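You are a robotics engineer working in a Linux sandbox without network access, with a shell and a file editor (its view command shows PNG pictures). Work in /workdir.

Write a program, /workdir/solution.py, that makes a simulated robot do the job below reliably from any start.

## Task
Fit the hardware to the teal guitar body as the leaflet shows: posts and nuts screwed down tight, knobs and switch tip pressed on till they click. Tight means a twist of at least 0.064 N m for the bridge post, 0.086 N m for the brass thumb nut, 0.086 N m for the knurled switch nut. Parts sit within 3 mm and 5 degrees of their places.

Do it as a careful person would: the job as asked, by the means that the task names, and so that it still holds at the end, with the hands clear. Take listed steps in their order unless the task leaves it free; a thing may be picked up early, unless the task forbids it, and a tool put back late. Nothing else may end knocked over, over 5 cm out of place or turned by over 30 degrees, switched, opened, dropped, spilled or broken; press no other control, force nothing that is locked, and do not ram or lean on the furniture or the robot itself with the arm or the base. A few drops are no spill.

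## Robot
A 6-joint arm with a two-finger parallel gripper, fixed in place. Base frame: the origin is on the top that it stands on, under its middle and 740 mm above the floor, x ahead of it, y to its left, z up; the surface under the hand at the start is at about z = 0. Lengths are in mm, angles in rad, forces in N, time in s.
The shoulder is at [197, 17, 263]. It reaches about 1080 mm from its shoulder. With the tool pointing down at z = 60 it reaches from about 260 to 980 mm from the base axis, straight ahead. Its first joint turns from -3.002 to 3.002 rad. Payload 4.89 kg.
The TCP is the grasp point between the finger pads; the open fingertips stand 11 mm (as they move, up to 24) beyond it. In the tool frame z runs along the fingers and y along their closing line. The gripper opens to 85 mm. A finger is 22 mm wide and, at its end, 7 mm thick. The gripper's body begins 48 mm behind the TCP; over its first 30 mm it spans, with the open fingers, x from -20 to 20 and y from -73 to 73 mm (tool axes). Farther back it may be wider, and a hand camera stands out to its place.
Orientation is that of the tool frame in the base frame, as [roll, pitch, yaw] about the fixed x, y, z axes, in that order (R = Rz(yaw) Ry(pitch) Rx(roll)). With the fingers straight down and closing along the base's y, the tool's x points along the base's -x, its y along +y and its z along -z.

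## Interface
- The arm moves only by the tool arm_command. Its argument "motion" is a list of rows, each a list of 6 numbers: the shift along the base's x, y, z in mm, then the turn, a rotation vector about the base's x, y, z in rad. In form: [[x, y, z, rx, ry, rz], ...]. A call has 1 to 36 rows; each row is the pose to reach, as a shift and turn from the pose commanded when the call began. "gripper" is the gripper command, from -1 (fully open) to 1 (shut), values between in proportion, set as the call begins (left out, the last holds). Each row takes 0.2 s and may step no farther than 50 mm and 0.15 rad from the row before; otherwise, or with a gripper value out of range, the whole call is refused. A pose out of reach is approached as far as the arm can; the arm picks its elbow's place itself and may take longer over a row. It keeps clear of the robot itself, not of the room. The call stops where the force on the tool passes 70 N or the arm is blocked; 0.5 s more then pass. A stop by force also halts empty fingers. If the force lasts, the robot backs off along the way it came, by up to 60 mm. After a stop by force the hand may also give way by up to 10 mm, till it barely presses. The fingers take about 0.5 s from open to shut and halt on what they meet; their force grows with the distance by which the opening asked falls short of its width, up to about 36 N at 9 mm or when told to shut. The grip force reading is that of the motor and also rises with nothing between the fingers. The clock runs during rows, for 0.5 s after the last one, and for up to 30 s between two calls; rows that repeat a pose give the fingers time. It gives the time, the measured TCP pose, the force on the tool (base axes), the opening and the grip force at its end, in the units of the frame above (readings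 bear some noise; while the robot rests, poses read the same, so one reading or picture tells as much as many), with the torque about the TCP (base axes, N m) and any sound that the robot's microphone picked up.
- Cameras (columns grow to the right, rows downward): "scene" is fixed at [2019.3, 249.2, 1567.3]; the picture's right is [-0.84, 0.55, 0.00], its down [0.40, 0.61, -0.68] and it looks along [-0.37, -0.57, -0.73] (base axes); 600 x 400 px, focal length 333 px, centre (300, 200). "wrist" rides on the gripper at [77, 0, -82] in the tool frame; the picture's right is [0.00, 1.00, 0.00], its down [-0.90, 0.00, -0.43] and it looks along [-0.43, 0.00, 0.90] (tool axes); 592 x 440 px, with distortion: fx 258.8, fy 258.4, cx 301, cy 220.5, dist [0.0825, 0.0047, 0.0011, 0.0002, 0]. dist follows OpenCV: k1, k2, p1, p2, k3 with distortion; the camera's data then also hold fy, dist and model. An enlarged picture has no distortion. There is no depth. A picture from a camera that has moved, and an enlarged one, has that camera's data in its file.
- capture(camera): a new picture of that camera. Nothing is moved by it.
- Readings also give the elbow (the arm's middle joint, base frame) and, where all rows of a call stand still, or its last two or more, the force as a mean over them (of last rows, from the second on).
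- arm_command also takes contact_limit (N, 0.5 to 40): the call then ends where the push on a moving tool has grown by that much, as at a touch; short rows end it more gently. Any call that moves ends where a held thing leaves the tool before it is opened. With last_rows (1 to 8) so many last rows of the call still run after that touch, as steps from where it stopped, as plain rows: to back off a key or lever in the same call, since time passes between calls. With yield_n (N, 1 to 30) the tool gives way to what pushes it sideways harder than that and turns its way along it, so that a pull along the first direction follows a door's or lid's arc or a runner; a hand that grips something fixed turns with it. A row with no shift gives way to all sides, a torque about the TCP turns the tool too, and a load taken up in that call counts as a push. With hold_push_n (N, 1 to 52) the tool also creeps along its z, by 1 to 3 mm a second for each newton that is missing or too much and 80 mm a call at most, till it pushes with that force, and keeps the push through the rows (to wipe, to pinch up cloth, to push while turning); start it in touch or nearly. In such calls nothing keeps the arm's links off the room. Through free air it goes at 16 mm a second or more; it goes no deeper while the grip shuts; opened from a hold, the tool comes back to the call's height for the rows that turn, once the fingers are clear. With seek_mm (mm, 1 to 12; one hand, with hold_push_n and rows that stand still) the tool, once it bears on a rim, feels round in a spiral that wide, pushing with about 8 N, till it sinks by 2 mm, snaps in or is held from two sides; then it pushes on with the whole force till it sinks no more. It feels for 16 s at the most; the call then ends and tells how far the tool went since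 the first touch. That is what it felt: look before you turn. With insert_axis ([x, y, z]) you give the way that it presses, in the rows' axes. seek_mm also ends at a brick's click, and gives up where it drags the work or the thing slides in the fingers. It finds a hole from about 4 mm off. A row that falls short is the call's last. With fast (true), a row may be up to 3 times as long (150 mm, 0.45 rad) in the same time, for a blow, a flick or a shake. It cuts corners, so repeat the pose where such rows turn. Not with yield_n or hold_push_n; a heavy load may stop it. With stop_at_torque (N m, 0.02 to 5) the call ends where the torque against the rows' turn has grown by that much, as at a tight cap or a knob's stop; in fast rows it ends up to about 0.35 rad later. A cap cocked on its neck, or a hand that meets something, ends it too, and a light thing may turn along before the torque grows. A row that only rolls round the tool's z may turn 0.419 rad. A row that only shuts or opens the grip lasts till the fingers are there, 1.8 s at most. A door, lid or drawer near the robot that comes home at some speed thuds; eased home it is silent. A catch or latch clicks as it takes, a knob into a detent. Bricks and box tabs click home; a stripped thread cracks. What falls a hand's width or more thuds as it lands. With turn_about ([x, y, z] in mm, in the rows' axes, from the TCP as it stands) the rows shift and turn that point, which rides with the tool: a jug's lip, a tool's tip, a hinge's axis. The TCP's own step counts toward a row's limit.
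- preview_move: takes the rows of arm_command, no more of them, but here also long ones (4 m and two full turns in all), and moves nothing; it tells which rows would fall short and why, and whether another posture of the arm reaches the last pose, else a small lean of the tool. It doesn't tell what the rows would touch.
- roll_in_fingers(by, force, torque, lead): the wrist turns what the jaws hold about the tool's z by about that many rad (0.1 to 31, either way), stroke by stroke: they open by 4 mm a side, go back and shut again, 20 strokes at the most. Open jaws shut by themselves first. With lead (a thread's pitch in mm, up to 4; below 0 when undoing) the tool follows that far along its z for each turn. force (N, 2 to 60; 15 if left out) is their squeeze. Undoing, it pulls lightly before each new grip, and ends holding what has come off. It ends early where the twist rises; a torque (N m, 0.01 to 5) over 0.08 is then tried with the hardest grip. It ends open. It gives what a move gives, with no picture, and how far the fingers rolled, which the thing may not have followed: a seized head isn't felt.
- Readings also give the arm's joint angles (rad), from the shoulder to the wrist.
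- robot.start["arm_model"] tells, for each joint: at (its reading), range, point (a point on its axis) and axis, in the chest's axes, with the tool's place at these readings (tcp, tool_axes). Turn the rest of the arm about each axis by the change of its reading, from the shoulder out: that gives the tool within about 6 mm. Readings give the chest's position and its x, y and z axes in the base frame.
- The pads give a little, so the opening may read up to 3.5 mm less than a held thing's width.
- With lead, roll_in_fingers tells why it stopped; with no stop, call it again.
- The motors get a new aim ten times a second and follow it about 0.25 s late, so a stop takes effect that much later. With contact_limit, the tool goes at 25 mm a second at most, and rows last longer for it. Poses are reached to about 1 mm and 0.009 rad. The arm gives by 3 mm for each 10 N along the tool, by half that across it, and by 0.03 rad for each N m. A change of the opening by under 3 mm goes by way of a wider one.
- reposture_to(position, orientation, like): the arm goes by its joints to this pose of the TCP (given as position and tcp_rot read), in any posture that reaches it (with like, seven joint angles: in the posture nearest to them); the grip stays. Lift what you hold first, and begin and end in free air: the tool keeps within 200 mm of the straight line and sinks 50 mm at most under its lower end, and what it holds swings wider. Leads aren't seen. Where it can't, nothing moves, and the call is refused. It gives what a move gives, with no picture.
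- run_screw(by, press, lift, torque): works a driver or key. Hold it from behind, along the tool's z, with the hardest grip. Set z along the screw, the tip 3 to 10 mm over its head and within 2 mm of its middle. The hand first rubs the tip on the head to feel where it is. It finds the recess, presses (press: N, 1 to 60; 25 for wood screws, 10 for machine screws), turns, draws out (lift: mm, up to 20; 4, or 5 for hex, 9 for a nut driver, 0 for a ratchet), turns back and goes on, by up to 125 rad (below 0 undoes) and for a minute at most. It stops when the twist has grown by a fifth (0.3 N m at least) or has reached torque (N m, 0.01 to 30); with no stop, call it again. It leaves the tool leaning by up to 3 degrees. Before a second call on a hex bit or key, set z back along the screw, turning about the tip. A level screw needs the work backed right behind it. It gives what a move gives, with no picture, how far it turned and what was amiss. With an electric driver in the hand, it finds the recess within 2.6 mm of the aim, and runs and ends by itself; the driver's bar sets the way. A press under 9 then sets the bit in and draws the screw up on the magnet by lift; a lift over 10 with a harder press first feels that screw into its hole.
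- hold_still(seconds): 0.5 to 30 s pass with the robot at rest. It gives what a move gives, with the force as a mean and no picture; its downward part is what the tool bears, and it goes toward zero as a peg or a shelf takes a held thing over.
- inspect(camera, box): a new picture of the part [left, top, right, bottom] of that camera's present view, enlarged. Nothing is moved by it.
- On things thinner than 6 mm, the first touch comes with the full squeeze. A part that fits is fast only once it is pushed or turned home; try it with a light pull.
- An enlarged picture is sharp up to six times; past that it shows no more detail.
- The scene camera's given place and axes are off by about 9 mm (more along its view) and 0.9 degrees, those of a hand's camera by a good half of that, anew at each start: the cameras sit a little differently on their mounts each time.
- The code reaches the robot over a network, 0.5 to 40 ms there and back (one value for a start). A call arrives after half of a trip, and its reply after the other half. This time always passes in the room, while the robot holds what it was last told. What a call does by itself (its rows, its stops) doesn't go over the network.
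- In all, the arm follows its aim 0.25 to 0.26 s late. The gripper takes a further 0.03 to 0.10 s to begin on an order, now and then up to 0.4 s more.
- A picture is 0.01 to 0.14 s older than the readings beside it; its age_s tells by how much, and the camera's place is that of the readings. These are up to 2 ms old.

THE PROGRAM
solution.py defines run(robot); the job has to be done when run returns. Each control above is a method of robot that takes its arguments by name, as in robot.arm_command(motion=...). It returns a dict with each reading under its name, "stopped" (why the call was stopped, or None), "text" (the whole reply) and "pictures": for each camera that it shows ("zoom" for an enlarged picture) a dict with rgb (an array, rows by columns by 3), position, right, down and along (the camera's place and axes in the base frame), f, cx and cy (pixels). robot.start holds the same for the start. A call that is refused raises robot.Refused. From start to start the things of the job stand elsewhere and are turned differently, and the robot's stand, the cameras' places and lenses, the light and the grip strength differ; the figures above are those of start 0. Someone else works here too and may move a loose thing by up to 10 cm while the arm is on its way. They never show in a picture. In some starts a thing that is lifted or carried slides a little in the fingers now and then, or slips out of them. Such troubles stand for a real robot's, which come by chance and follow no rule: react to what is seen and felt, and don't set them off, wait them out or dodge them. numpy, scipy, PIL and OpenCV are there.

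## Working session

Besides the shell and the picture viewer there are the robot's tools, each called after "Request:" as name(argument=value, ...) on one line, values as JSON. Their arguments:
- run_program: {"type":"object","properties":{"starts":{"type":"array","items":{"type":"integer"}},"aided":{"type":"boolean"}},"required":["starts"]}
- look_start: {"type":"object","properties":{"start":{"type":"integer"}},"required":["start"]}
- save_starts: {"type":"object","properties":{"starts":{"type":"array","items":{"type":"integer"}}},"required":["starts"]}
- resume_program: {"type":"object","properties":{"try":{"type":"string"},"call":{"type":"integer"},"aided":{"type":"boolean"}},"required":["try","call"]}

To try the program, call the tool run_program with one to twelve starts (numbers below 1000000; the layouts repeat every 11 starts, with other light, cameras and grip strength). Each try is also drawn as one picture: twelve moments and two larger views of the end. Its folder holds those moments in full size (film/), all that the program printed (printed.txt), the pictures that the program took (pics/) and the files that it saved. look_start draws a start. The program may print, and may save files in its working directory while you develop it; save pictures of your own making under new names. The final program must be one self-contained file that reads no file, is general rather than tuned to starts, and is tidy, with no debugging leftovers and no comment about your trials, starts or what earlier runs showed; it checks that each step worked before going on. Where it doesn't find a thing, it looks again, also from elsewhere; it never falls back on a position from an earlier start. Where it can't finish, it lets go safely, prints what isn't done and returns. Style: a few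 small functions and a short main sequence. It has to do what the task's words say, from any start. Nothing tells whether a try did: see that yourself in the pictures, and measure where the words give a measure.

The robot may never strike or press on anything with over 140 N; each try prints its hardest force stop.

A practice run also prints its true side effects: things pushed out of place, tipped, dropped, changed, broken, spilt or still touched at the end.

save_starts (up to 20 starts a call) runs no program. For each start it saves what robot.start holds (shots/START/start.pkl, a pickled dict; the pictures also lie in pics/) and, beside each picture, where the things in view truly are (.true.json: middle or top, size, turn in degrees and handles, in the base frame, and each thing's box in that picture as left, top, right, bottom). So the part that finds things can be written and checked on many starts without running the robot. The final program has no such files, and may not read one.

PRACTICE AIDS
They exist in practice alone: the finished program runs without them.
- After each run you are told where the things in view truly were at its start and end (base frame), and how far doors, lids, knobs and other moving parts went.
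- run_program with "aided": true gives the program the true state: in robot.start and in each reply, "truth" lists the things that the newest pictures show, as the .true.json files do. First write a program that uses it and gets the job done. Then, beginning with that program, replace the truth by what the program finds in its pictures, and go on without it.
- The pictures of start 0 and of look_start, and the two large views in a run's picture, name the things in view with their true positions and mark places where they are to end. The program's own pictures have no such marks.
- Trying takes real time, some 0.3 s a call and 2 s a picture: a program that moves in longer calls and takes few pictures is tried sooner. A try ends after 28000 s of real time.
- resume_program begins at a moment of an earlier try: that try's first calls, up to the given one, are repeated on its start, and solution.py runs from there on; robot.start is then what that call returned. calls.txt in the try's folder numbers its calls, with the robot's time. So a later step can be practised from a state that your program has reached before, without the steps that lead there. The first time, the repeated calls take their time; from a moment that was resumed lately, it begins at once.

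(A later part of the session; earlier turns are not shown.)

```bash
cd /workdir; cat src/e_bench.py src/f_pick.py
```

```text
# ---------------------------------------------------------------- what lies where

# Spots about the body at which loose things are looked for.
SPOTS = [(-290, -70), (-260, 140), (380, 100), (400, -70), (-190, -20), (-160, 200), (490, 20), (-400, -40)]
# Turns and tilts of the hand from which a part that has gone astray is looked for.
SIDES = [(0, 0.2), (1.2, 0.7), (-1.2, 0.7), (0, -0.3), (0, 0.7), (1.2, -0.3), (-1.2, -0.3), (2.4, 0.7), (-2.4, 0.7)]


def headings(thing):
    """A thing turned in all ways that look different."""
    degrees = [0] if thing.aimless else np.arange(0, 360, 20) if thing.kind.round else np.arange(0, 180, 4)
    return [thing.turned(yaw) for yaw in np.radians(degrees)]


def stances(kind, middle):
    return [lying(kind, (0, 0, 0), pitch).moved(middle) for pitch in (0, *kind.topples)]


def wobbles(thing, by):
    """A thing as it is, and turned each way so that its ends move by so many mm."""
    length, width, height = thing.kind.size
    about, angles = frame((0, 0, height / 2)), 2 * by / np.array([np.hypot(width, height), np.hypot(length, height), length])
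    turns = product((0, -1, 1), (0, -1, 1), (0,) if thing.kind.round else (0, -1, 1))
    return [Thing(thing.kind, thing.pose @ about @ nudge(np.r_[0, 0, 0, angles * turn]) @ inv(about)) for turn in turns]


def trued(thing):
    """A thing without a lean too slight to be true. A round one gets its y axis level."""
    yaw, tilt, roll = Rotation.from_matrix(thing.pose[:3, :3]).as_euler("ZYX")
    if thing.kind.round:
        x, y, z = thing.pose[:3, 2]
        yaw, tilt, roll = np.arctan2(-y, -x), -np.arctan2(np.hypot(x, y), z), 0
    angles, slight = np.array([tilt, roll]), 3.3 / np.clip(thing.kind.size[:2], 22, (100, 25))
    off = wrap(angles, np.pi / 2)
    return Thing(thing.kind, frame((0, 0, 0), yaw, *(angles - off * (abs(off) < slight)))).moved(thing.middle)


def recognise(shot, kind, middle, reach):
    """The things of a kind that may stand in their usual way within `reach` of a point."""
    for rough in search([shot], headings(lying(kind, (*middle[:2], kind.rest))), reach, 0.8 if kind.round else 1.7, 6):
        if rough.merit > 0.3 and rough.shows_in(shot):
            pose, share = fit(shot, kind.edges, rough.pose, kind.free, 2.5)
            if share > 0.6 and rough.merit + share > 1.25 and painted(shot, kind, pose) > 0.5:
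                yield Thing(kind, pose, rough.merit + share)


def judge(shots, thing):
    """How well a thing's pose agrees with the pictures. Only its saddles tell the bridge's top from its underside."""
    share, overturned = np.mean([support(shot, outline(thing, shot), thing.pose) for shot in shots]), thing.pose[2, 2] < -0.7
    if thing.kind is BRIDGE:
        saddles = list(product(range(-28, 29, 2), (-2, 0, 2), [11.5]))
        brass = np.mean([colours(shot, thing.pose, saddles) @ (1, 0, -1.3) > 0 for shot in shots])
        share += -brass if overturned else brass - 0.25
    return share - 0.1 * overturned


def study(shots, lead):
    """The ways in which a part may lie at a rough place, from pictures of several sides."""
    kind, step = lead.kind, 0.5 if lead.kind.round else 0.9
    for stance in stances(kind, lead.middle):
        guesses = headings(stance) if kind.round else [stance.turned(heading_of(lead.pose))]
        rough = search(shots, guesses, 10, step, rise=10)[0]
        for by in (6, 4, 2.5, 1.2):
            rough = search(shots, wobbles(rough, by), by + 1, step, rise=2 * step * np.ceil(by / 2 / step))[0]
        thing = trued(Thing(kind, fit_views([(shot, outline(rough, shot)) for shot in shots], rough.pose, range(6), 1.0, 5.0)[0]))
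        yield Thing(kind, thing.pose, rough.merit + judge(shots, thing))


class Bench:
    """The body, what is fitted to it, and the loose things as they were last seen."""

    def __init__(self, arm, body, kinds):
        self.arm, self.body = arm, body
        self.loose = Counter(kinds + [POST_HOLDER, SWITCH_HOLDER])
        self.things, self.tried, self.grips, self.astray = [], [], [], {}
        self.fitted, self.marks = list(PEGS), np.vstack(list(MARKS.values()))      # in the body's frame

    def fixtures(self):
        return [Thing(BODY, self.body)] + [Thing(thing.kind, self.body @ thing.pose) for thing in self.fitted]

    def all(self, kind):
        return [thing for thing in self.things if thing.kind is kind]

    def worth_trying(self, thing):
        return sum(old.kind is thing.kind and norm(old.middle - thing.middle) < 6 for old in self.tried) < 3

    def has_place(self, thing):
        """Whether a thing can stand there beside those already known: on its holder, or else free on the table."""
        under = [other for other in self.things + [Thing(BODY, self.body)] if thing.overlaps(other)]
        return (len(self.all(thing.kind)) < self.loose[thing.kind] and under == self.all(HOLDER_OF.get(thing.kind))
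                and self.worth_trying(thing))

    def survey(self):
        """Look round the body till all loose things are well seen."""
        seen, self.things = [], []
        self.arm.grip(85)
        for spot in SPOTS:
            wanted = [kind for kind, count in self.loose.items() if sum(thing.merit > 1.5 for thing in self.all(kind)) < count]
            point = carry(self.body, (*spot, 10))
            shot = self.arm.look(point, 330, 390) if wanted else None
            if shot:
                seen += [thing for kind in wanted for thing in recognise(shot, kind, point, 220)]
                self.things = []
                for thing in sorted(seen, key=lambda thing: (thing.kind in HOLDER_OF, -thing.merit)):
                    if self.has_place(thing):
                        self.things.append(thing)
        print('survey',[(t.kind.name,t.pose[:3,3].round(1).tolist(),round(t.merit,2)) for t in self.things])  # dev
        print('  missing',[k.name for k,c in self.loose.items() if len(self.all(k))<c])  # dev

    def has_room(self, thing, seat):
        """Whether a part can lie there: on its seat, or else outside of everything known."""
        body, *others = self.fixtures() + self.things
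        if norm(carry(inv(self.body), thing.middle)[:2] - seat.at) < 8:
            return thing.bottom > seat.home - 4
        floor = 0 if body.beside([thing.middle])[0] else TOP - 10
        return thing.bottom > floor - 4 and all(other.gaps([thing.middle + (0, 0, 2)])[0] for other in others)

    def views(self, point):
        """Pictures of a point from up to four sides, without the body's rim and the known loose things."""
        self.arm.grip(85)
        shots = list(islice(filter(None, (self.arm.look(point, 300, 300, [turn], [tilt]) for turn, tilt in SIDES)), 4))
        for shot in shots:
            shot.strike(carry(self.body, trace(OUTLINE, TOP)[:, :3]), 12)
            for thing in self.things + [self.arm.leaflet]:
                if thing.kind not in HOLDER_OF.values():
                    shot.hide(carry(thing.pose, thing.kind.hull))
        return shots

    def hunt(self, seat, point):
        """The part for a seat, if it lies near a point in whatever way, or None."""
        kind, shots, rough, leads = seat.kind, self.views(np.r_[point[:2], 20]), [], []
        for x, y, z in product((-64, 0, 64), (-64, 0, 64), (14, 54)) if len(shots) > 1 else ():
            guesses = [guess for stance in stances(kind, np.r_[point[:2] + (x, y), z]) for guess in headings(stance)]
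            rough += search(shots, guesses, 33, 1.0 if kind.round else 1.6, 4, rise=20)
        for lead in sorted(rough, key=merit, reverse=True):
            if self.has_room(lead, seat) and all(norm(lead.middle - other.middle) > 9 + kind.size[0] / 6 for other in leads):
                leads.append(lead)
        found = [thing for lead in leads[:5] for thing in study(shots, lead)
                 if self.has_room(thing, seat) and self.worth_trying(thing)]
        for t in sorted(found,key=merit)[::-1][:3]: print('  hunt',[s.idx for s in shots],t.middle,'body',carry(inv(self.body),t.middle)[:2].round(),'lean',round(np.degrees(np.arccos(np.clip(t.pose[2,2],-1,1)))),'bottom',round(t.bottom,1),round(t.merit,2))  # dev
        return max((thing for thing in found if thing.merit > kind.sure), key=merit, default=None)

    def find(self, seat, lost=None):
        """Take a loose part for a seat off the list: the one that was lost, if it is still near, else any.
        Returns None where there is none to be found."""
        kind, thing = seat.kind, lost and self.hunt(seat, lost.middle)
        if lost:
            self.astray[kind] = lost.middle + [(0, 0, 0), *circle(140, 0)[::50, :3]]
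        if not thing and (lost or not self.all(kind)):
            self.survey()
        thing = thing or max(self.all(kind), key=merit, default=None)
        usual = [holder.middle for holder in self.all(HOLDER_OF.get(kind))] + [carry(self.body, (*spot, 0)) for spot in SPOTS]
        for point in self.astray.get(kind, usual):
            thing = thing or self.hunt(seat, point)
        self.things = [other for other in self.things if other is not thing]
        self.tried += [thing] if thing else []
        return thing

    def crowding(self, points):
        """A cost for how near the points come to other things; high where they touch one."""
        points = points + (0, 0, 1)
        gaps = [other.gaps(points).min() for other in self.things + self.fixtures() + [self.arm.leaflet]] + [points[:, 2].min()]
        return sum(2 * max(0, 5 - gap) + 30 * (gap < 0.3) for gap in gaps)

    def lowered(self, way, hull):
        """A way at the least heights at which a hull, in the hand's frame, passes over everything."""
        steps, fixtures, needs = [self.arm.aim] + self.arm.path(way[1:], 22), self.fixtures(), []
        for pose in steps:
            points = carry(pose, hull)
            floor = np.max([np.where(thing.beside(points) < 12, max(thing.top, 30), 30) for thing in fixtures], axis=0)
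            needs.append(pose[2, 3] + (floor + 8 - points[:, 2]).max())
        heights = [*maximum_filter1d(needs, 3), needs[-1]]
        return [raised(pose, height - pose[2, 3]) for pose, height in zip(steps + steps[-1:], heights)]

    def sight(self, shot):
        """Note the body's pose as it shows in a close picture. Returns whether it showed."""
        body, share = best(fit(shot, self.marks, self.body, FLAT, window) for window in (1.5, 5))
        seen = share > (0.3 if abs(carry(body, OUTLINE @ np.eye(2, 3)) - carry(self.body, OUTLINE @ np.eye(2, 3))).max() < 3 else 0.45)
        d=inv(self.body)@body; print('  body',shot.idx,d[:2,3],round(np.degrees(yaw_of(d)),2),round(share,2),body[:2,3],round(np.degrees(yaw_of(body)),2))  # dev
        if seen:
            self.body = body
        return seen

    def relocate(self):
        """Find the body anew."""
        rough = find_body(self.arm)
        shot = self.arm.look(carry(rough, (30, -25, TOP)), 230, 300, tilts=(0.4, 0.2, 0.6))
        pose, share = fit(shot, self.marks, raised(rough, self.body[2, 3]), FLAT, 5.0, 10.0) if shot else (rough, 0)
        print('  relocate',pose[:3,3],np.degrees(yaw_of(pose)),share)  # dev
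        if share < 0.45:
            raise Trouble("the body's marks were not seen")
        self.body = pose

    def mount(self, thing):
        """Note a part, in the body's frame, as fitted: its edges replace the marks that it hides."""
        edges, turn = thing.kind.edges[thing.kind.edges[:, 6] == RIM], thing.pose[:3, :3]
        edges = np.c_[carry(thing.pose, edges[:, :3]), edges[:, 3:6] @ turn.T, edges[:, 6]]
        self.marks = np.vstack([self.marks[thing.gaps(self.marks[:, :3]) > 2], edges])
        self.fitted.append(thing)
        self.loose[thing.kind] -= 1
# ---------------------------------------------------------------- picking up

SLACK = 7.0     # how much wider than a part the fingers open
HOVER = 60.0    # distance from which a part is measured
STOOP = -0.37   # the tilt of the hand at which it takes a toppled part
# Tilts of the hand, and how far from the pads' lowest end it holds a part at each.
CORNER = {0: 11, 0.2: 5, 0.4: 3.2, 0.6: 2.2, 0.75: 0, 0.95: -2}
OFFSETS = (0, -10, 10, -20, 20)     # where along a long part it may be held
CLEARING = (160, -80, TOP)          # a free place on the body, on which toppled parts are stood up


def spanned(kind):
    """Whether the fingers open wide enough to take a part by its ends."""
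    return kind.size[0] + SLACK < 85


def breadth(kind, hold):
    return kind.size[np.argmax(abs(hold[:3, 1]))]


def upright_grips(thing, tilts):
    """Poses of the hand in the frame of a part at which it can be fitted, each with a cost."""
    kind = thing.kind
    heights = {kind.grip, max(kind.grip, -0.4), kind.grip + (0 if thing.level else 2.5)}
    for turn, tilt, offset, height in product(kind.turns, tilts, (0,) if kind.round else OFFSETS, heights):
        corner = frame(yaw=turn) @ frame((offset + CORNER[tilt], 0, height), 0, tilt)
        yield abs(offset) / 8 + 3 * (height - kind.grip), corner @ frame((-11, 0, finger_reach(kind.size[1])))


def toppled_grips(thing):
    """Poses of the hand at which it can tilt a toppled part upright. It leans toward the part's top, and holds it
    as far from the pads' lowest corner as the floor allows."""
    kind, (x, y, z) = thing.kind, thing.pose[:3, 2]
    _, bottom, top = kind.drums[0]
    spot, depth = carry(thing.pose, (0, 0, bottom + 1.5 if z < -0.2 else top - 1.5)), 1.3 + kind.size[1] / 10
    across = min(17, (spot[2] - thing.bottom - 0.6 - depth * np.cos(STOOP)) / np.sin(-STOOP))
    for yaw in heading_of(thing.pose) + np.pi / 2 + kind.turns if z < -0.95 else [np.arctan2(-y, -x)]:
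        yield 0, inv(thing.pose) @ frame(spot, yaw, STOOP) @ frame((11 - across, 0, finger_reach(kind.size[0]) - depth))


def rolled_grips(thing):
    """Poses of the hand at which it can roll a long part over: just under what is now its top."""
    kind, quarters = thing.kind, round(np.arctan2(*thing.pose[2, 1:3]) / (np.pi / 2))
    height, width = kind.size[1:] if quarters % 2 else kind.size[:0:-1]
    for turn, offset in product(kind.turns, OFFSETS):
        middle = frame((offset, 0, kind.size[2] / 2), roll=-quarters * np.pi / 2)
        yield abs(offset) / 8, middle @ frame((0, 0, height / 2 - 4.5 + finger_reach(width)), turn)


def grips(thing, tilts):
    if thing.pose[2, 2] > 0.55:
        yield from upright_grips(thing, tilts)
    if not thing.upright and thing.kind is not DISC:
        yield from toppled_grips(thing) if spanned(thing.kind) else rolled_grips(thing)


def awkwardness(arm, bench, pose):
    """Low where the hand is upright and the camera, or the wrist of a tilted hand, is on the knobs' side of
    the body, away from the leaflet. Infinite where the arm has no room, or the wrist is too near or too far."""
    if not 215 < norm(carry(pose, (0, 0, 242))[:2] - arm.axis) < 920 or arm.clearance(pose) < 0:
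        return np.inf
    tilt = tilt_of(pose)
    away = yaw_of(bench.body) + (np.pi / 2 if tilt < 0.15 else -np.pi / 2)
    return 12 * abs(tilt) + 20 * abs(pose[2, 1]) + abs(wrap(yaw_of(pose) - away))


def approach(arm, bench, thing, tilts):
    """Bring the open hand near a thing, for the easiest grip that has room and was not tried before.
    Returns the hand's pose in the thing's frame at that grip."""
    options = []
    for cost, hold in grips(thing, tilts):
        goal = thing.pose @ hold
        cost += awkwardness(arm, bench, goal)
        if np.isfinite(cost):
            tried = sum(norm(change_of(inv(old) @ goal) / (8, 8, 8, 0.4, 0.4, 0.4)) < 1 for old in bench.grips)
            options.append((cost + 4 * tried + bench.crowding(carry(goal, hand_hull(breadth(thing.kind, hold) + SLACK))), hold))
    for cost, hold in sorted(options, key=lambda option: option[0]):
        goal, opening = thing.pose @ hold, breadth(thing.kind, hold) + SLACK
        if arm.opening != opening:
            arm.grip(opening)
        if arm.travel(goal @ frame((0, 0, HOVER)), goal):
            print('  grip',round(cost,1),'of',round(min(o[0] for o in options),1),'yaw',round(np.degrees(yaw_of(goal))),'tilt',round(tilt_of(goal),2),hold[:3,3],'clear',round(arm.clearance(goal)))  # dev
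            bench.grips.append(goal)
            return hold
    raise Trouble("there is no way to grip it")


def measure(arm, guess, reach, least=0.95):
    """The pose of a part that lies near the guess, from a close picture."""
    shot = arm.shoot(guess.middle, 1.35 * max(guess.kind.size) + 2.5 * reach + 5)
    thing = locate(shot, guess, reach)
    print('  measure',shot.idx,thing.middle-guess.middle,round(np.degrees(wrap(yaw_of(thing.pose)-yaw_of(guess.pose))),2),round(thing.merit,2))  # dev
    if thing.merit < least * (1 if guess.level else 0.58):
        raise Trouble("it is not where it was expected")
    return thing.pose


def take(arm, bench, thing, tilts=tuple(CORNER)):
    """Close the fingers on a thing. Returns its pose in the hand."""
    kind, hold = thing.kind, approach(arm, bench, thing, tilts)
    thing.pose = measure(arm, thing, 12)
    goal = thing.pose @ hold
    arm.settle(goal @ frame((0, 0, 20)), 2)
    if all(arm.sink(goal, 8, step) > 2 for step in (4, 1)):
        raise Trouble("the fingers met something on their way down")
    arm.creep(goal, 0.9)
    measure(arm, thing, 2)
    arm.grip(0)
    print('  width',arm.width,arm.push,arm.pose[:3,3]-goal[:3,3])  # dev
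    if not -4 < arm.width - breadth(kind, hold) < 1.5:
        raise Trouble("the fingers did not close on it")
    arm.load, arm.clicked = breadth(kind, hold), False
    if hold[2, 2] < 0.25 or arm.load != kind.size[1]:
        return inv(hold)
    squared = thing.pose @ frame(yaw=yaw_of(inv(thing.pose) @ arm.pose))
    return inv(arm.pose) @ measure(arm, Thing(kind, squared), 3, 0.6)


def withdraw(arm, by=36):
    """Go back along the fingers. What they hold is first raised off its peg or out of its hole."""
    if arm.pose[2, 3] < CRUISE:
        rise = 14 if arm.load else 0
        arm.move(raised(arm.aim, rise), raised(arm.aim, rise) @ frame((0, 0, by - rise)), step=10)


def let_go(arm, by=36):
    arm.grip(arm.opening)
    withdraw(arm, by)


def bring(arm, bench, kind, held, places, aside=0.0):
    """Carry a held part, low over everything, to above the easiest of the places, or so far beside that, away from
    the camera. Returns that place."""
    open_hand = hand_hull(arm.opening)
    hull = np.vstack([open_hand, carry(held, kind.hull), carry(held, kind.paint)])
    hands = [place @ inv(held) for place in places]
    for hand in sorted(hands, key=lambda hand: awkwardness(arm, bench, hand) + bench.crowding(carry(hand, open_hand))):
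        if arm.travel(shifted(hand, (aside, 0, 40, 0, 0, 0)), hand, lambda way: bench.lowered(way, hull)):
            return hand @ held
    raise Trouble("its place is out of reach")


def set_down(arm, bench, thing, held):
    """Put a held part down as nearly upright as the hand can lean: where it stood, or on the clearing if it had fallen over."""
    kind, (x, y, z) = thing.kind, held[:3, 2]
    tilted = spanned(kind) or z > 0.5
    part = Thing(kind, (frame(tilt=min(np.arctan2(-x, z), 1.2)) if tilted else frame(roll=np.sign(y or 1) * 0.95)) @ held)
    spot = frame((*thing.middle[:2], thing.bottom), heading_of(thing.pose)) if thing.level else bench.body @ frame(CLEARING)
    part = part.moved(carry(spot, (0, 0, part.middle[2] - part.bottom)))
    places = [part.turned(heading_of(spot) - heading_of(part.pose) + turn).pose for turn in kind.turns]
    hand = bring(arm, bench, kind, held, places) @ inv(held)
    arm.settle(raised(hand, 14), 2)
    arm.sink(raised(hand, -1.5), 6, 1.2)
    print('  set down',arm.pose[:3,3]-hand[:3,3],arm.push,'hand',Rotation.from_matrix(hand[:3,:3]).as_euler('ZYX'))  # dev
```

```bash
cd /workdir; cat src/g_place.py; cat hook.py; cat build.py; cat ov3.sh
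```

```text
# ---------------------------------------------------------------- fitting

TWIST = 0.15    # N m to which posts and nuts are tightened


@dataclass(eq=False)
class Seat:
    kind: Kind
    at: tuple           # in the body's frame
    entry: float        # height of the part's underside when it meets its mate
    rests: float        # when it has gone as far as it goes freely
    home: float         # and in the end
    lead: float = 0.0   # pitch of its thread
    clicks: bool = False

    def pose(self, z, turn=0.0):
        return frame((*self.at, z), np.pi / 2 + turn)

    def bears(self, pose):
        """Whether a part at this pose, in the body's frame, sits on it."""
        square = pose[2, 2] > 0.996 and (self.kind.round or abs(wrap(yaw_of(pose) - np.pi / 2, np.pi)) < 0.05)
        return square and norm(pose[:2, 3] - self.at) < 2.2 and pose[2, 3] < self.rests + 2


SEATS = [
    *(Seat(POST, at, 44, 37.2, 32, lead=1.25) for at in BUSHINGS),
    Seat(TAILPIECE, (-46, 0), 64, 46, 46),
    *(Seat(THUMB_NUT, at, 64, 64, 58, lead=1.0) for at in STUDS),
    Seat(JACK_CUP, JACK, TOP, 22, 22),
    Seat(BRIDGE, (0, 0), 62, 50, 50),
    Seat(DISC, SWITCH, 52, TOP, TOP),
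    Seat(SWITCH_NUT, SWITCH, 52, 50.4, 44, lead=1.0),
    *(Seat(kind, at, TOP, 32, 32) for kind, at in zip((SILVER_PICKUP, SLIM_PICKUP, BLACK_PICKUP), CAVITIES)),
    *(Seat(kind, at, 54, TOP, TOP) for kind, at in zip((WIDE_RING, SLIM_RING, WIDE_RING), CAVITIES)),
    Seat(TIP, SWITCH, 68.7, 62, 59, clicks=True),
    *(Seat(KNOB, at, 56.2, 48, 45, clicks=True) for at in POTS),
]


def in_hand(arm, kind, held):
    """The pose in the hand of a part that is held upright. It may have slid along the pads."""
    pose = arm.pose @ held
    shot = arm.shoot(carry(pose, (0, 0, kind.face)), 1.35 * max(kind.size) + 15)
    seen, share = fit(shot, kind.edges, pose, kind.free, 1.0)
    print('  in hand',shot.idx,held[:3,3],change_of(inv(pose)@seen),round(share,2),arm.width)  # dev
    if share < 0.6 or norm(seen[:3, 3] - pose[:3, 3]) > 0.35:
        slides = [fit(shot, kind.edges, pose @ frame((x, 0, z)), (X, Z), 1.5, 5.0)
                  for x, z in product(range(-6, 7, 2), range(-8, 3, 2))]
        seen, share = max(slides, key=lambda slide: slide[1] - 0.02 * norm(slide[0][:3, 3] - pose[:3, 3]))
        print('  SLID',change_of(inv(pose)@seen),round(share,2))  # dev
    if share < 0.35:
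        raise Trouble("it has turned in the fingers")
    return inv(arm.pose) @ seen


def line_up(arm, bench, seat, held):
    """Bring a held part over its seat and measure both. Returns the part's pose in the hand, and the hand's pose
    at which the part would stand on the table under its seat."""
    places = [bench.body @ seat.pose(seat.rests, turn) for turn in seat.kind.turns]
    place = inv(bench.body) @ bring(arm, bench, seat.kind, held, places, 18 + 28 * tilt_of(inv(held)))
    shot = arm.shoot(carry(bench.body, (*seat.at, TOP)), 220)
    shot.hide(carry(arm.pose @ held, seat.kind.hull))
    if not bench.sight(shot):
        bench.relocate()
    place = bring(arm, bench, seat.kind, held, [bench.body @ place])
    held = in_hand(arm, seat.kind, held)
    return held, raised(place, -seat.rests) @ inv(held)


def insert(arm, bench, seat, held):
    """Let a held part down onto its mate, as far as it goes or as the fingers have room."""
    for attempt in range(4):
        held, hand = line_up(arm, bench, seat, held)
        above = arm.pose[2, 3] - hand[2, 3]
        lowest = max(seat.rests - 1.5, TOP + 1.5 - carry(inv(held), np.vstack(finger_hulls(arm.width)))[:, 2].min())
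        enough = max(seat.rests, lowest) + np.clip(0.4 * (seat.entry - max(seat.rests, lowest)), 1.5, 3.5)

        def tell(tag):  # dev
            p=inv(hand@held)@arm.pose@held; print('  ',tag,p[:3,3],round(np.degrees(yaw_of(p)),2),round(arm.push,1),arm.width,(arm.stopped or '')[:20],'enough',round(enough,1))  # dev
        arm.move(raised(hand, above))
        arm.settle(raised(hand, seat.entry + 2), 3)
        tell('above')  # dev
        touch = lowest + arm.sink(raised(hand, lowest), 10, 1.2)
        if touch > enough and attempt:
            tell('STUCK')  # dev
            arm.feel(12)
        tell('sunk')  # dev
        *aside, height = arm.pose[:3, 3] - hand[:3, 3]
        felt = seat.entry - seat.rests > 4 and abs(touch - height - seat.entry + seat.rests) < 1.2
        if height < enough and norm(aside) < 2.5 or felt:
            return
        print('  STUCK')  # dev
        arm.lift(above - height, 3)
    raise Trouble("it did not go onto its mate")


def deliver(arm, bench, seat, thing):
    """Take a loose part to its seat. The thing's pose follows it, also through a mishap."""
    held = take(arm, bench, thing)
    try:
        withdraw(arm)
        if arm.load != seat.kind.size[1] or held[2, 2] < (0.25 if seat.kind in (POST, TIP) else 0.56):
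            raise Trouble("it had to be stood up first")
        insert(arm, bench, seat, held)
    except Trouble:
        if arm.load:
            set_down(arm, bench, thing, held)
        raise
    finally:
        thing.pose = arm.pose @ held
    thing.pose = bench.body @ seat.pose(seat.rests)


def screw_down(arm, bench, seat, thing):
    """Turn a part that sits on its thread till it is tight. The hand has to stand straight over it for that."""
    kind = seat.kind
    straight = carry(thing.pose, (0, 0, kind.grip + finger_reach(kind.size[1])))
    if not arm.load or arm.pose[2, 2] < 0.999 or norm(arm.pose[:3, 3] - straight) > 2:
        print('  regrip',arm.pose[:3,3]-straight)  # dev
        let_go(arm)
        take(arm, bench, thing, tilts=(0,))
    arm.load = 0.0
    for _ in range(int((seat.rests - seat.home) / seat.lead * 2 * np.pi / 20 + 1.5)):
        arm.note(arm.robot.roll_in_fingers(by=20, force=20, torque=TWIST, lead=seat.lead))
        left = arm.pose[2, 3] - straight[2] + (inv(bench.body) @ thing.pose)[2, 3] - seat.home
        print('  rolled',arm.reply['fingers rolled'],(arm.pose[:3,3]-straight)[:2],round(left,1),arm.stopped)  # dev
        if arm.stopped:
            break
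    if "torque asked for" not in (arm.stopped or "") or left > 3:
        raise Trouble("it did not screw down tight")


def press_home(arm, bench, seat):
    """Press a part that sits on its shaft till it clicks: in the grip, or else on its top with the fingertips."""
    if arm.load and not arm.clicked:
        arm.sink(raised(arm.aim, seat.home - seat.rests - 4), 15, 0.7)
    if arm.clicked:
        return
    print('  PRESS on top')  # dev
    let_go(arm)
    tops = [bench.body @ seat.pose(seat.home + seat.kind.size[2] + finger_reach(0), turn) for turn in seat.kind.turns]
    for top in sorted(tops, key=lambda top: awkwardness(arm, bench, top)):
        if arm.travel(raised(top, 15), top):
            arm.grip(0)
            left = arm.sink(raised(top, -8), 28, 0.7) - 8
            print('  pressed',round(left,1),arm.push)  # dev
            if arm.clicked or abs(left) < 1:
                return
            break
    raise Trouble("it did not click")


def finish(arm, bench, seat, thing):
    """Fasten a part that sits on its seat, let go, and make sure that it is home."""
    if seat.lead:
        screw_down(arm, bench, seat, thing)
    if seat.clicks:
        press_home(arm, bench, seat)
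    if arm.load and not seat.clicks:
        let_go(arm)
        thing.pose = measure(arm, thing, 4)
        if not seat.bears(inv(bench.body) @ thing.pose):
            raise Trouble("it is not home")
    else:
        let_go(arm)
    bench.mount(Thing(seat.kind, seat.pose(seat.home) if seat.kind.round else inv(bench.body) @ thing.pose))


def install(arm, bench, seat):
    """Fit one part. After a mishap, go on from wherever it has come to lie."""
    thing = None
    for _ in range(12):
        try:
            thing = bench.find(seat, thing)
            if not thing:
                break
            if not seat.bears(inv(bench.body) @ thing.pose):
                deliver(arm, bench, seat, thing)
            return finish(arm, bench, seat, thing)
        except Trouble as trouble:
            print(f"{seat.kind.name}: {trouble}, trying again")
            print('  TROUBLE at',arm.reply['clock'],arm.pose[:3,3],thing and thing.middle)  # dev
            with suppress(Trouble):
                let_go(arm, HOVER)
    raise Trouble(f"the {seat.kind.name} {'could not be fitted' if thing else 'was not found'}")


def run(robot):
    arm, undone = Arm(robot), list(SEATS)
    try:
        body = find_body(arm)
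        arm.rear = body[:3, 1]
        arm.leaflet = find_leaflet(arm, body)
        print('leaflet',(inv(body)@arm.leaflet.pose@inv(LEAN))[:2,3],round(np.degrees(yaw_of(inv(body)@arm.leaflet.pose@inv(LEAN)))),arm.leaflet.merit)  # dev
        bench = Bench(arm, calibrate(arm, body), [seat.kind for seat in SEATS])
        print('body',bench.body[:3,3],np.degrees(yaw_of(bench.body)))  # dev
        for seat in SEATS:
            install(arm, bench, seat)
            undone.remove(seat)
        _last_look(arm, bench)  # dev
    except (Trouble, robot.Refused) as trouble:
        print(f"Stopped: {trouble}. Not fitted: {', '.join(seat.kind.name for seat in undone)}")
    with suppress(Trouble, robot.Refused):
        arm.lift(max(CRUISE - arm.pose[2, 3], 10), 30)


# ======== development hooks
import pickle as _pk, time as _tm
np.set_printoptions(precision=2,suppress=True,linewidth=200)
_LOG=[]; _CAP=3600
_shoot=Arm.shoot
def _shoot2(self,point,span):
    rob=self.robot
    class W:
        def inspect(s,**k):
            s.r=rob.inspect(**k); return s.r
    self.robot=w=W()
    try: shot=_shoot(self,point,span)
    finally: self.robot=rob
    p=dict(w.r['pictures']['zoom']); p['rgb']=cv2.imencode('.png',p['rgb'])[1]
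    import sys
    f=sys._getframe(1); tag=f.f_code.co_name+'<'+f.f_back.f_code.co_name
    _LOG.append(dict(pic=p,hand=self.pose.copy(),mount=self.mount.copy(),point=np.array(point),span=span,truth=w.r.get('truth'),tag=tag,clock=self.reply['clock'],width=self.width))
    shot.idx=len(_LOG)-1
    return shot
Arm.shoot=_shoot2
_run=run
def run(robot):
    try: _run(robot)
    finally:
        _pk.dump(_LOG,open('log.pkl','wb')); print('\n'*1+'.'*3000)
_STD={'clock','position','tcp_rot','ft_force','mean force','wrist_torque','grip_width','grip_force','joint angles','elbow','chest position','chest axes',"joints allow a turn about the tool's z of",'fingers rolled','strokes','stopped','stops so far','hardest press of base, trunk or arm so far'}
_note=Arm.note
def _note2(self,reply):
    _note(self,reply)
    if reply.get('clock',0)>0:
        for l in reply['text'].splitlines():
            if l.split(':')[0] not in _STD and 'force on the tool changed' not in l: print('   >>',reply['clock'],l[:150])
Arm.note=_note2
_CMD=[]
_command=Arm.command
def _command2(self,poses,**o):
    aim=self.aim.copy()
    try: _command(self,poses,**o)
    finally: _CMD.append(dict(aim=aim,goal=poses[-1].copy(),pose=self.pose.copy(),stopped=self.stopped,opt=o,clock=self.reply['clock'],width=self.width,force=np.array(self.reply['ft_force']),joints=self.reply['joint angles'],elbow=self.reply['elbow']))
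Arm.command=_command2
_run2=run
def run(robot):
    try: _run2(robot)
    finally: _pk.dump(_CMD,open('cmd.pkl','wb'))
def _last_look(arm,bench):
    arm.look(carry(bench.body,(40,-20,TOP)),330,420,(1.5,0))
_install=install
def install(arm,bench,seat):
    if not _wanted(seat) or arm.reply['clock']>_CAP: return
    print('=====',seat.kind.name,seat.at,arm.reply['clock'])
    try: return _install(arm,bench,seat)
    except Trouble as t: print('FAILED',t)
    except Exception:
        import traceback; print('FAILED',traceback.format_exc()); let_go(arm,HOVER)
_hunt=Bench.hunt
def _hunt2(self,*a):
    return _hunt(self,*a) if self.arm.reply['clock']<_CAP else None
Bench.hunt=_hunt2
import sys,glob,re
src=''.join(open(f).read().rstrip('\n')+'\n\n\n' for f in sorted(glob.glob('/workdir/src/*.py'))).rstrip('\n')+'\n'
if sys.argv[1]=='final':
    src=''.join(l for l in src.splitlines(True) if not l.rstrip().endswith('# dev'))
else:
    only=sys.argv[2] if len(sys.argv)>2 else 'range(20)'
    src+='\n\n'+open('/workdir/hook.py').read()+f'\ndef _wanted(seat): return [s is seat for s in SEATS].index(True) in {only}\n'
open('/workdir/solution.py','w').write(src)
# ov3.sh RUN starts... : recovery overview
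r=$1; shift
for s in "$@"; do echo "######## $s"; grep -h 'SET\|=====\|TRUTH\|trying again\|FAILED\|Stopped\|STUCK$\|SLID\|PRESS\|relocate\|DONE\|set down\|Traceback\|Error\|  hunt\|survey\|missing' runs/${r}_start$s/printed.txt | awk '/  hunt /{if(!h)print; h=1; next}{h=0; print}' | grep -v 'dropped on purpose\|^survey' | cut -c1-170; done
```

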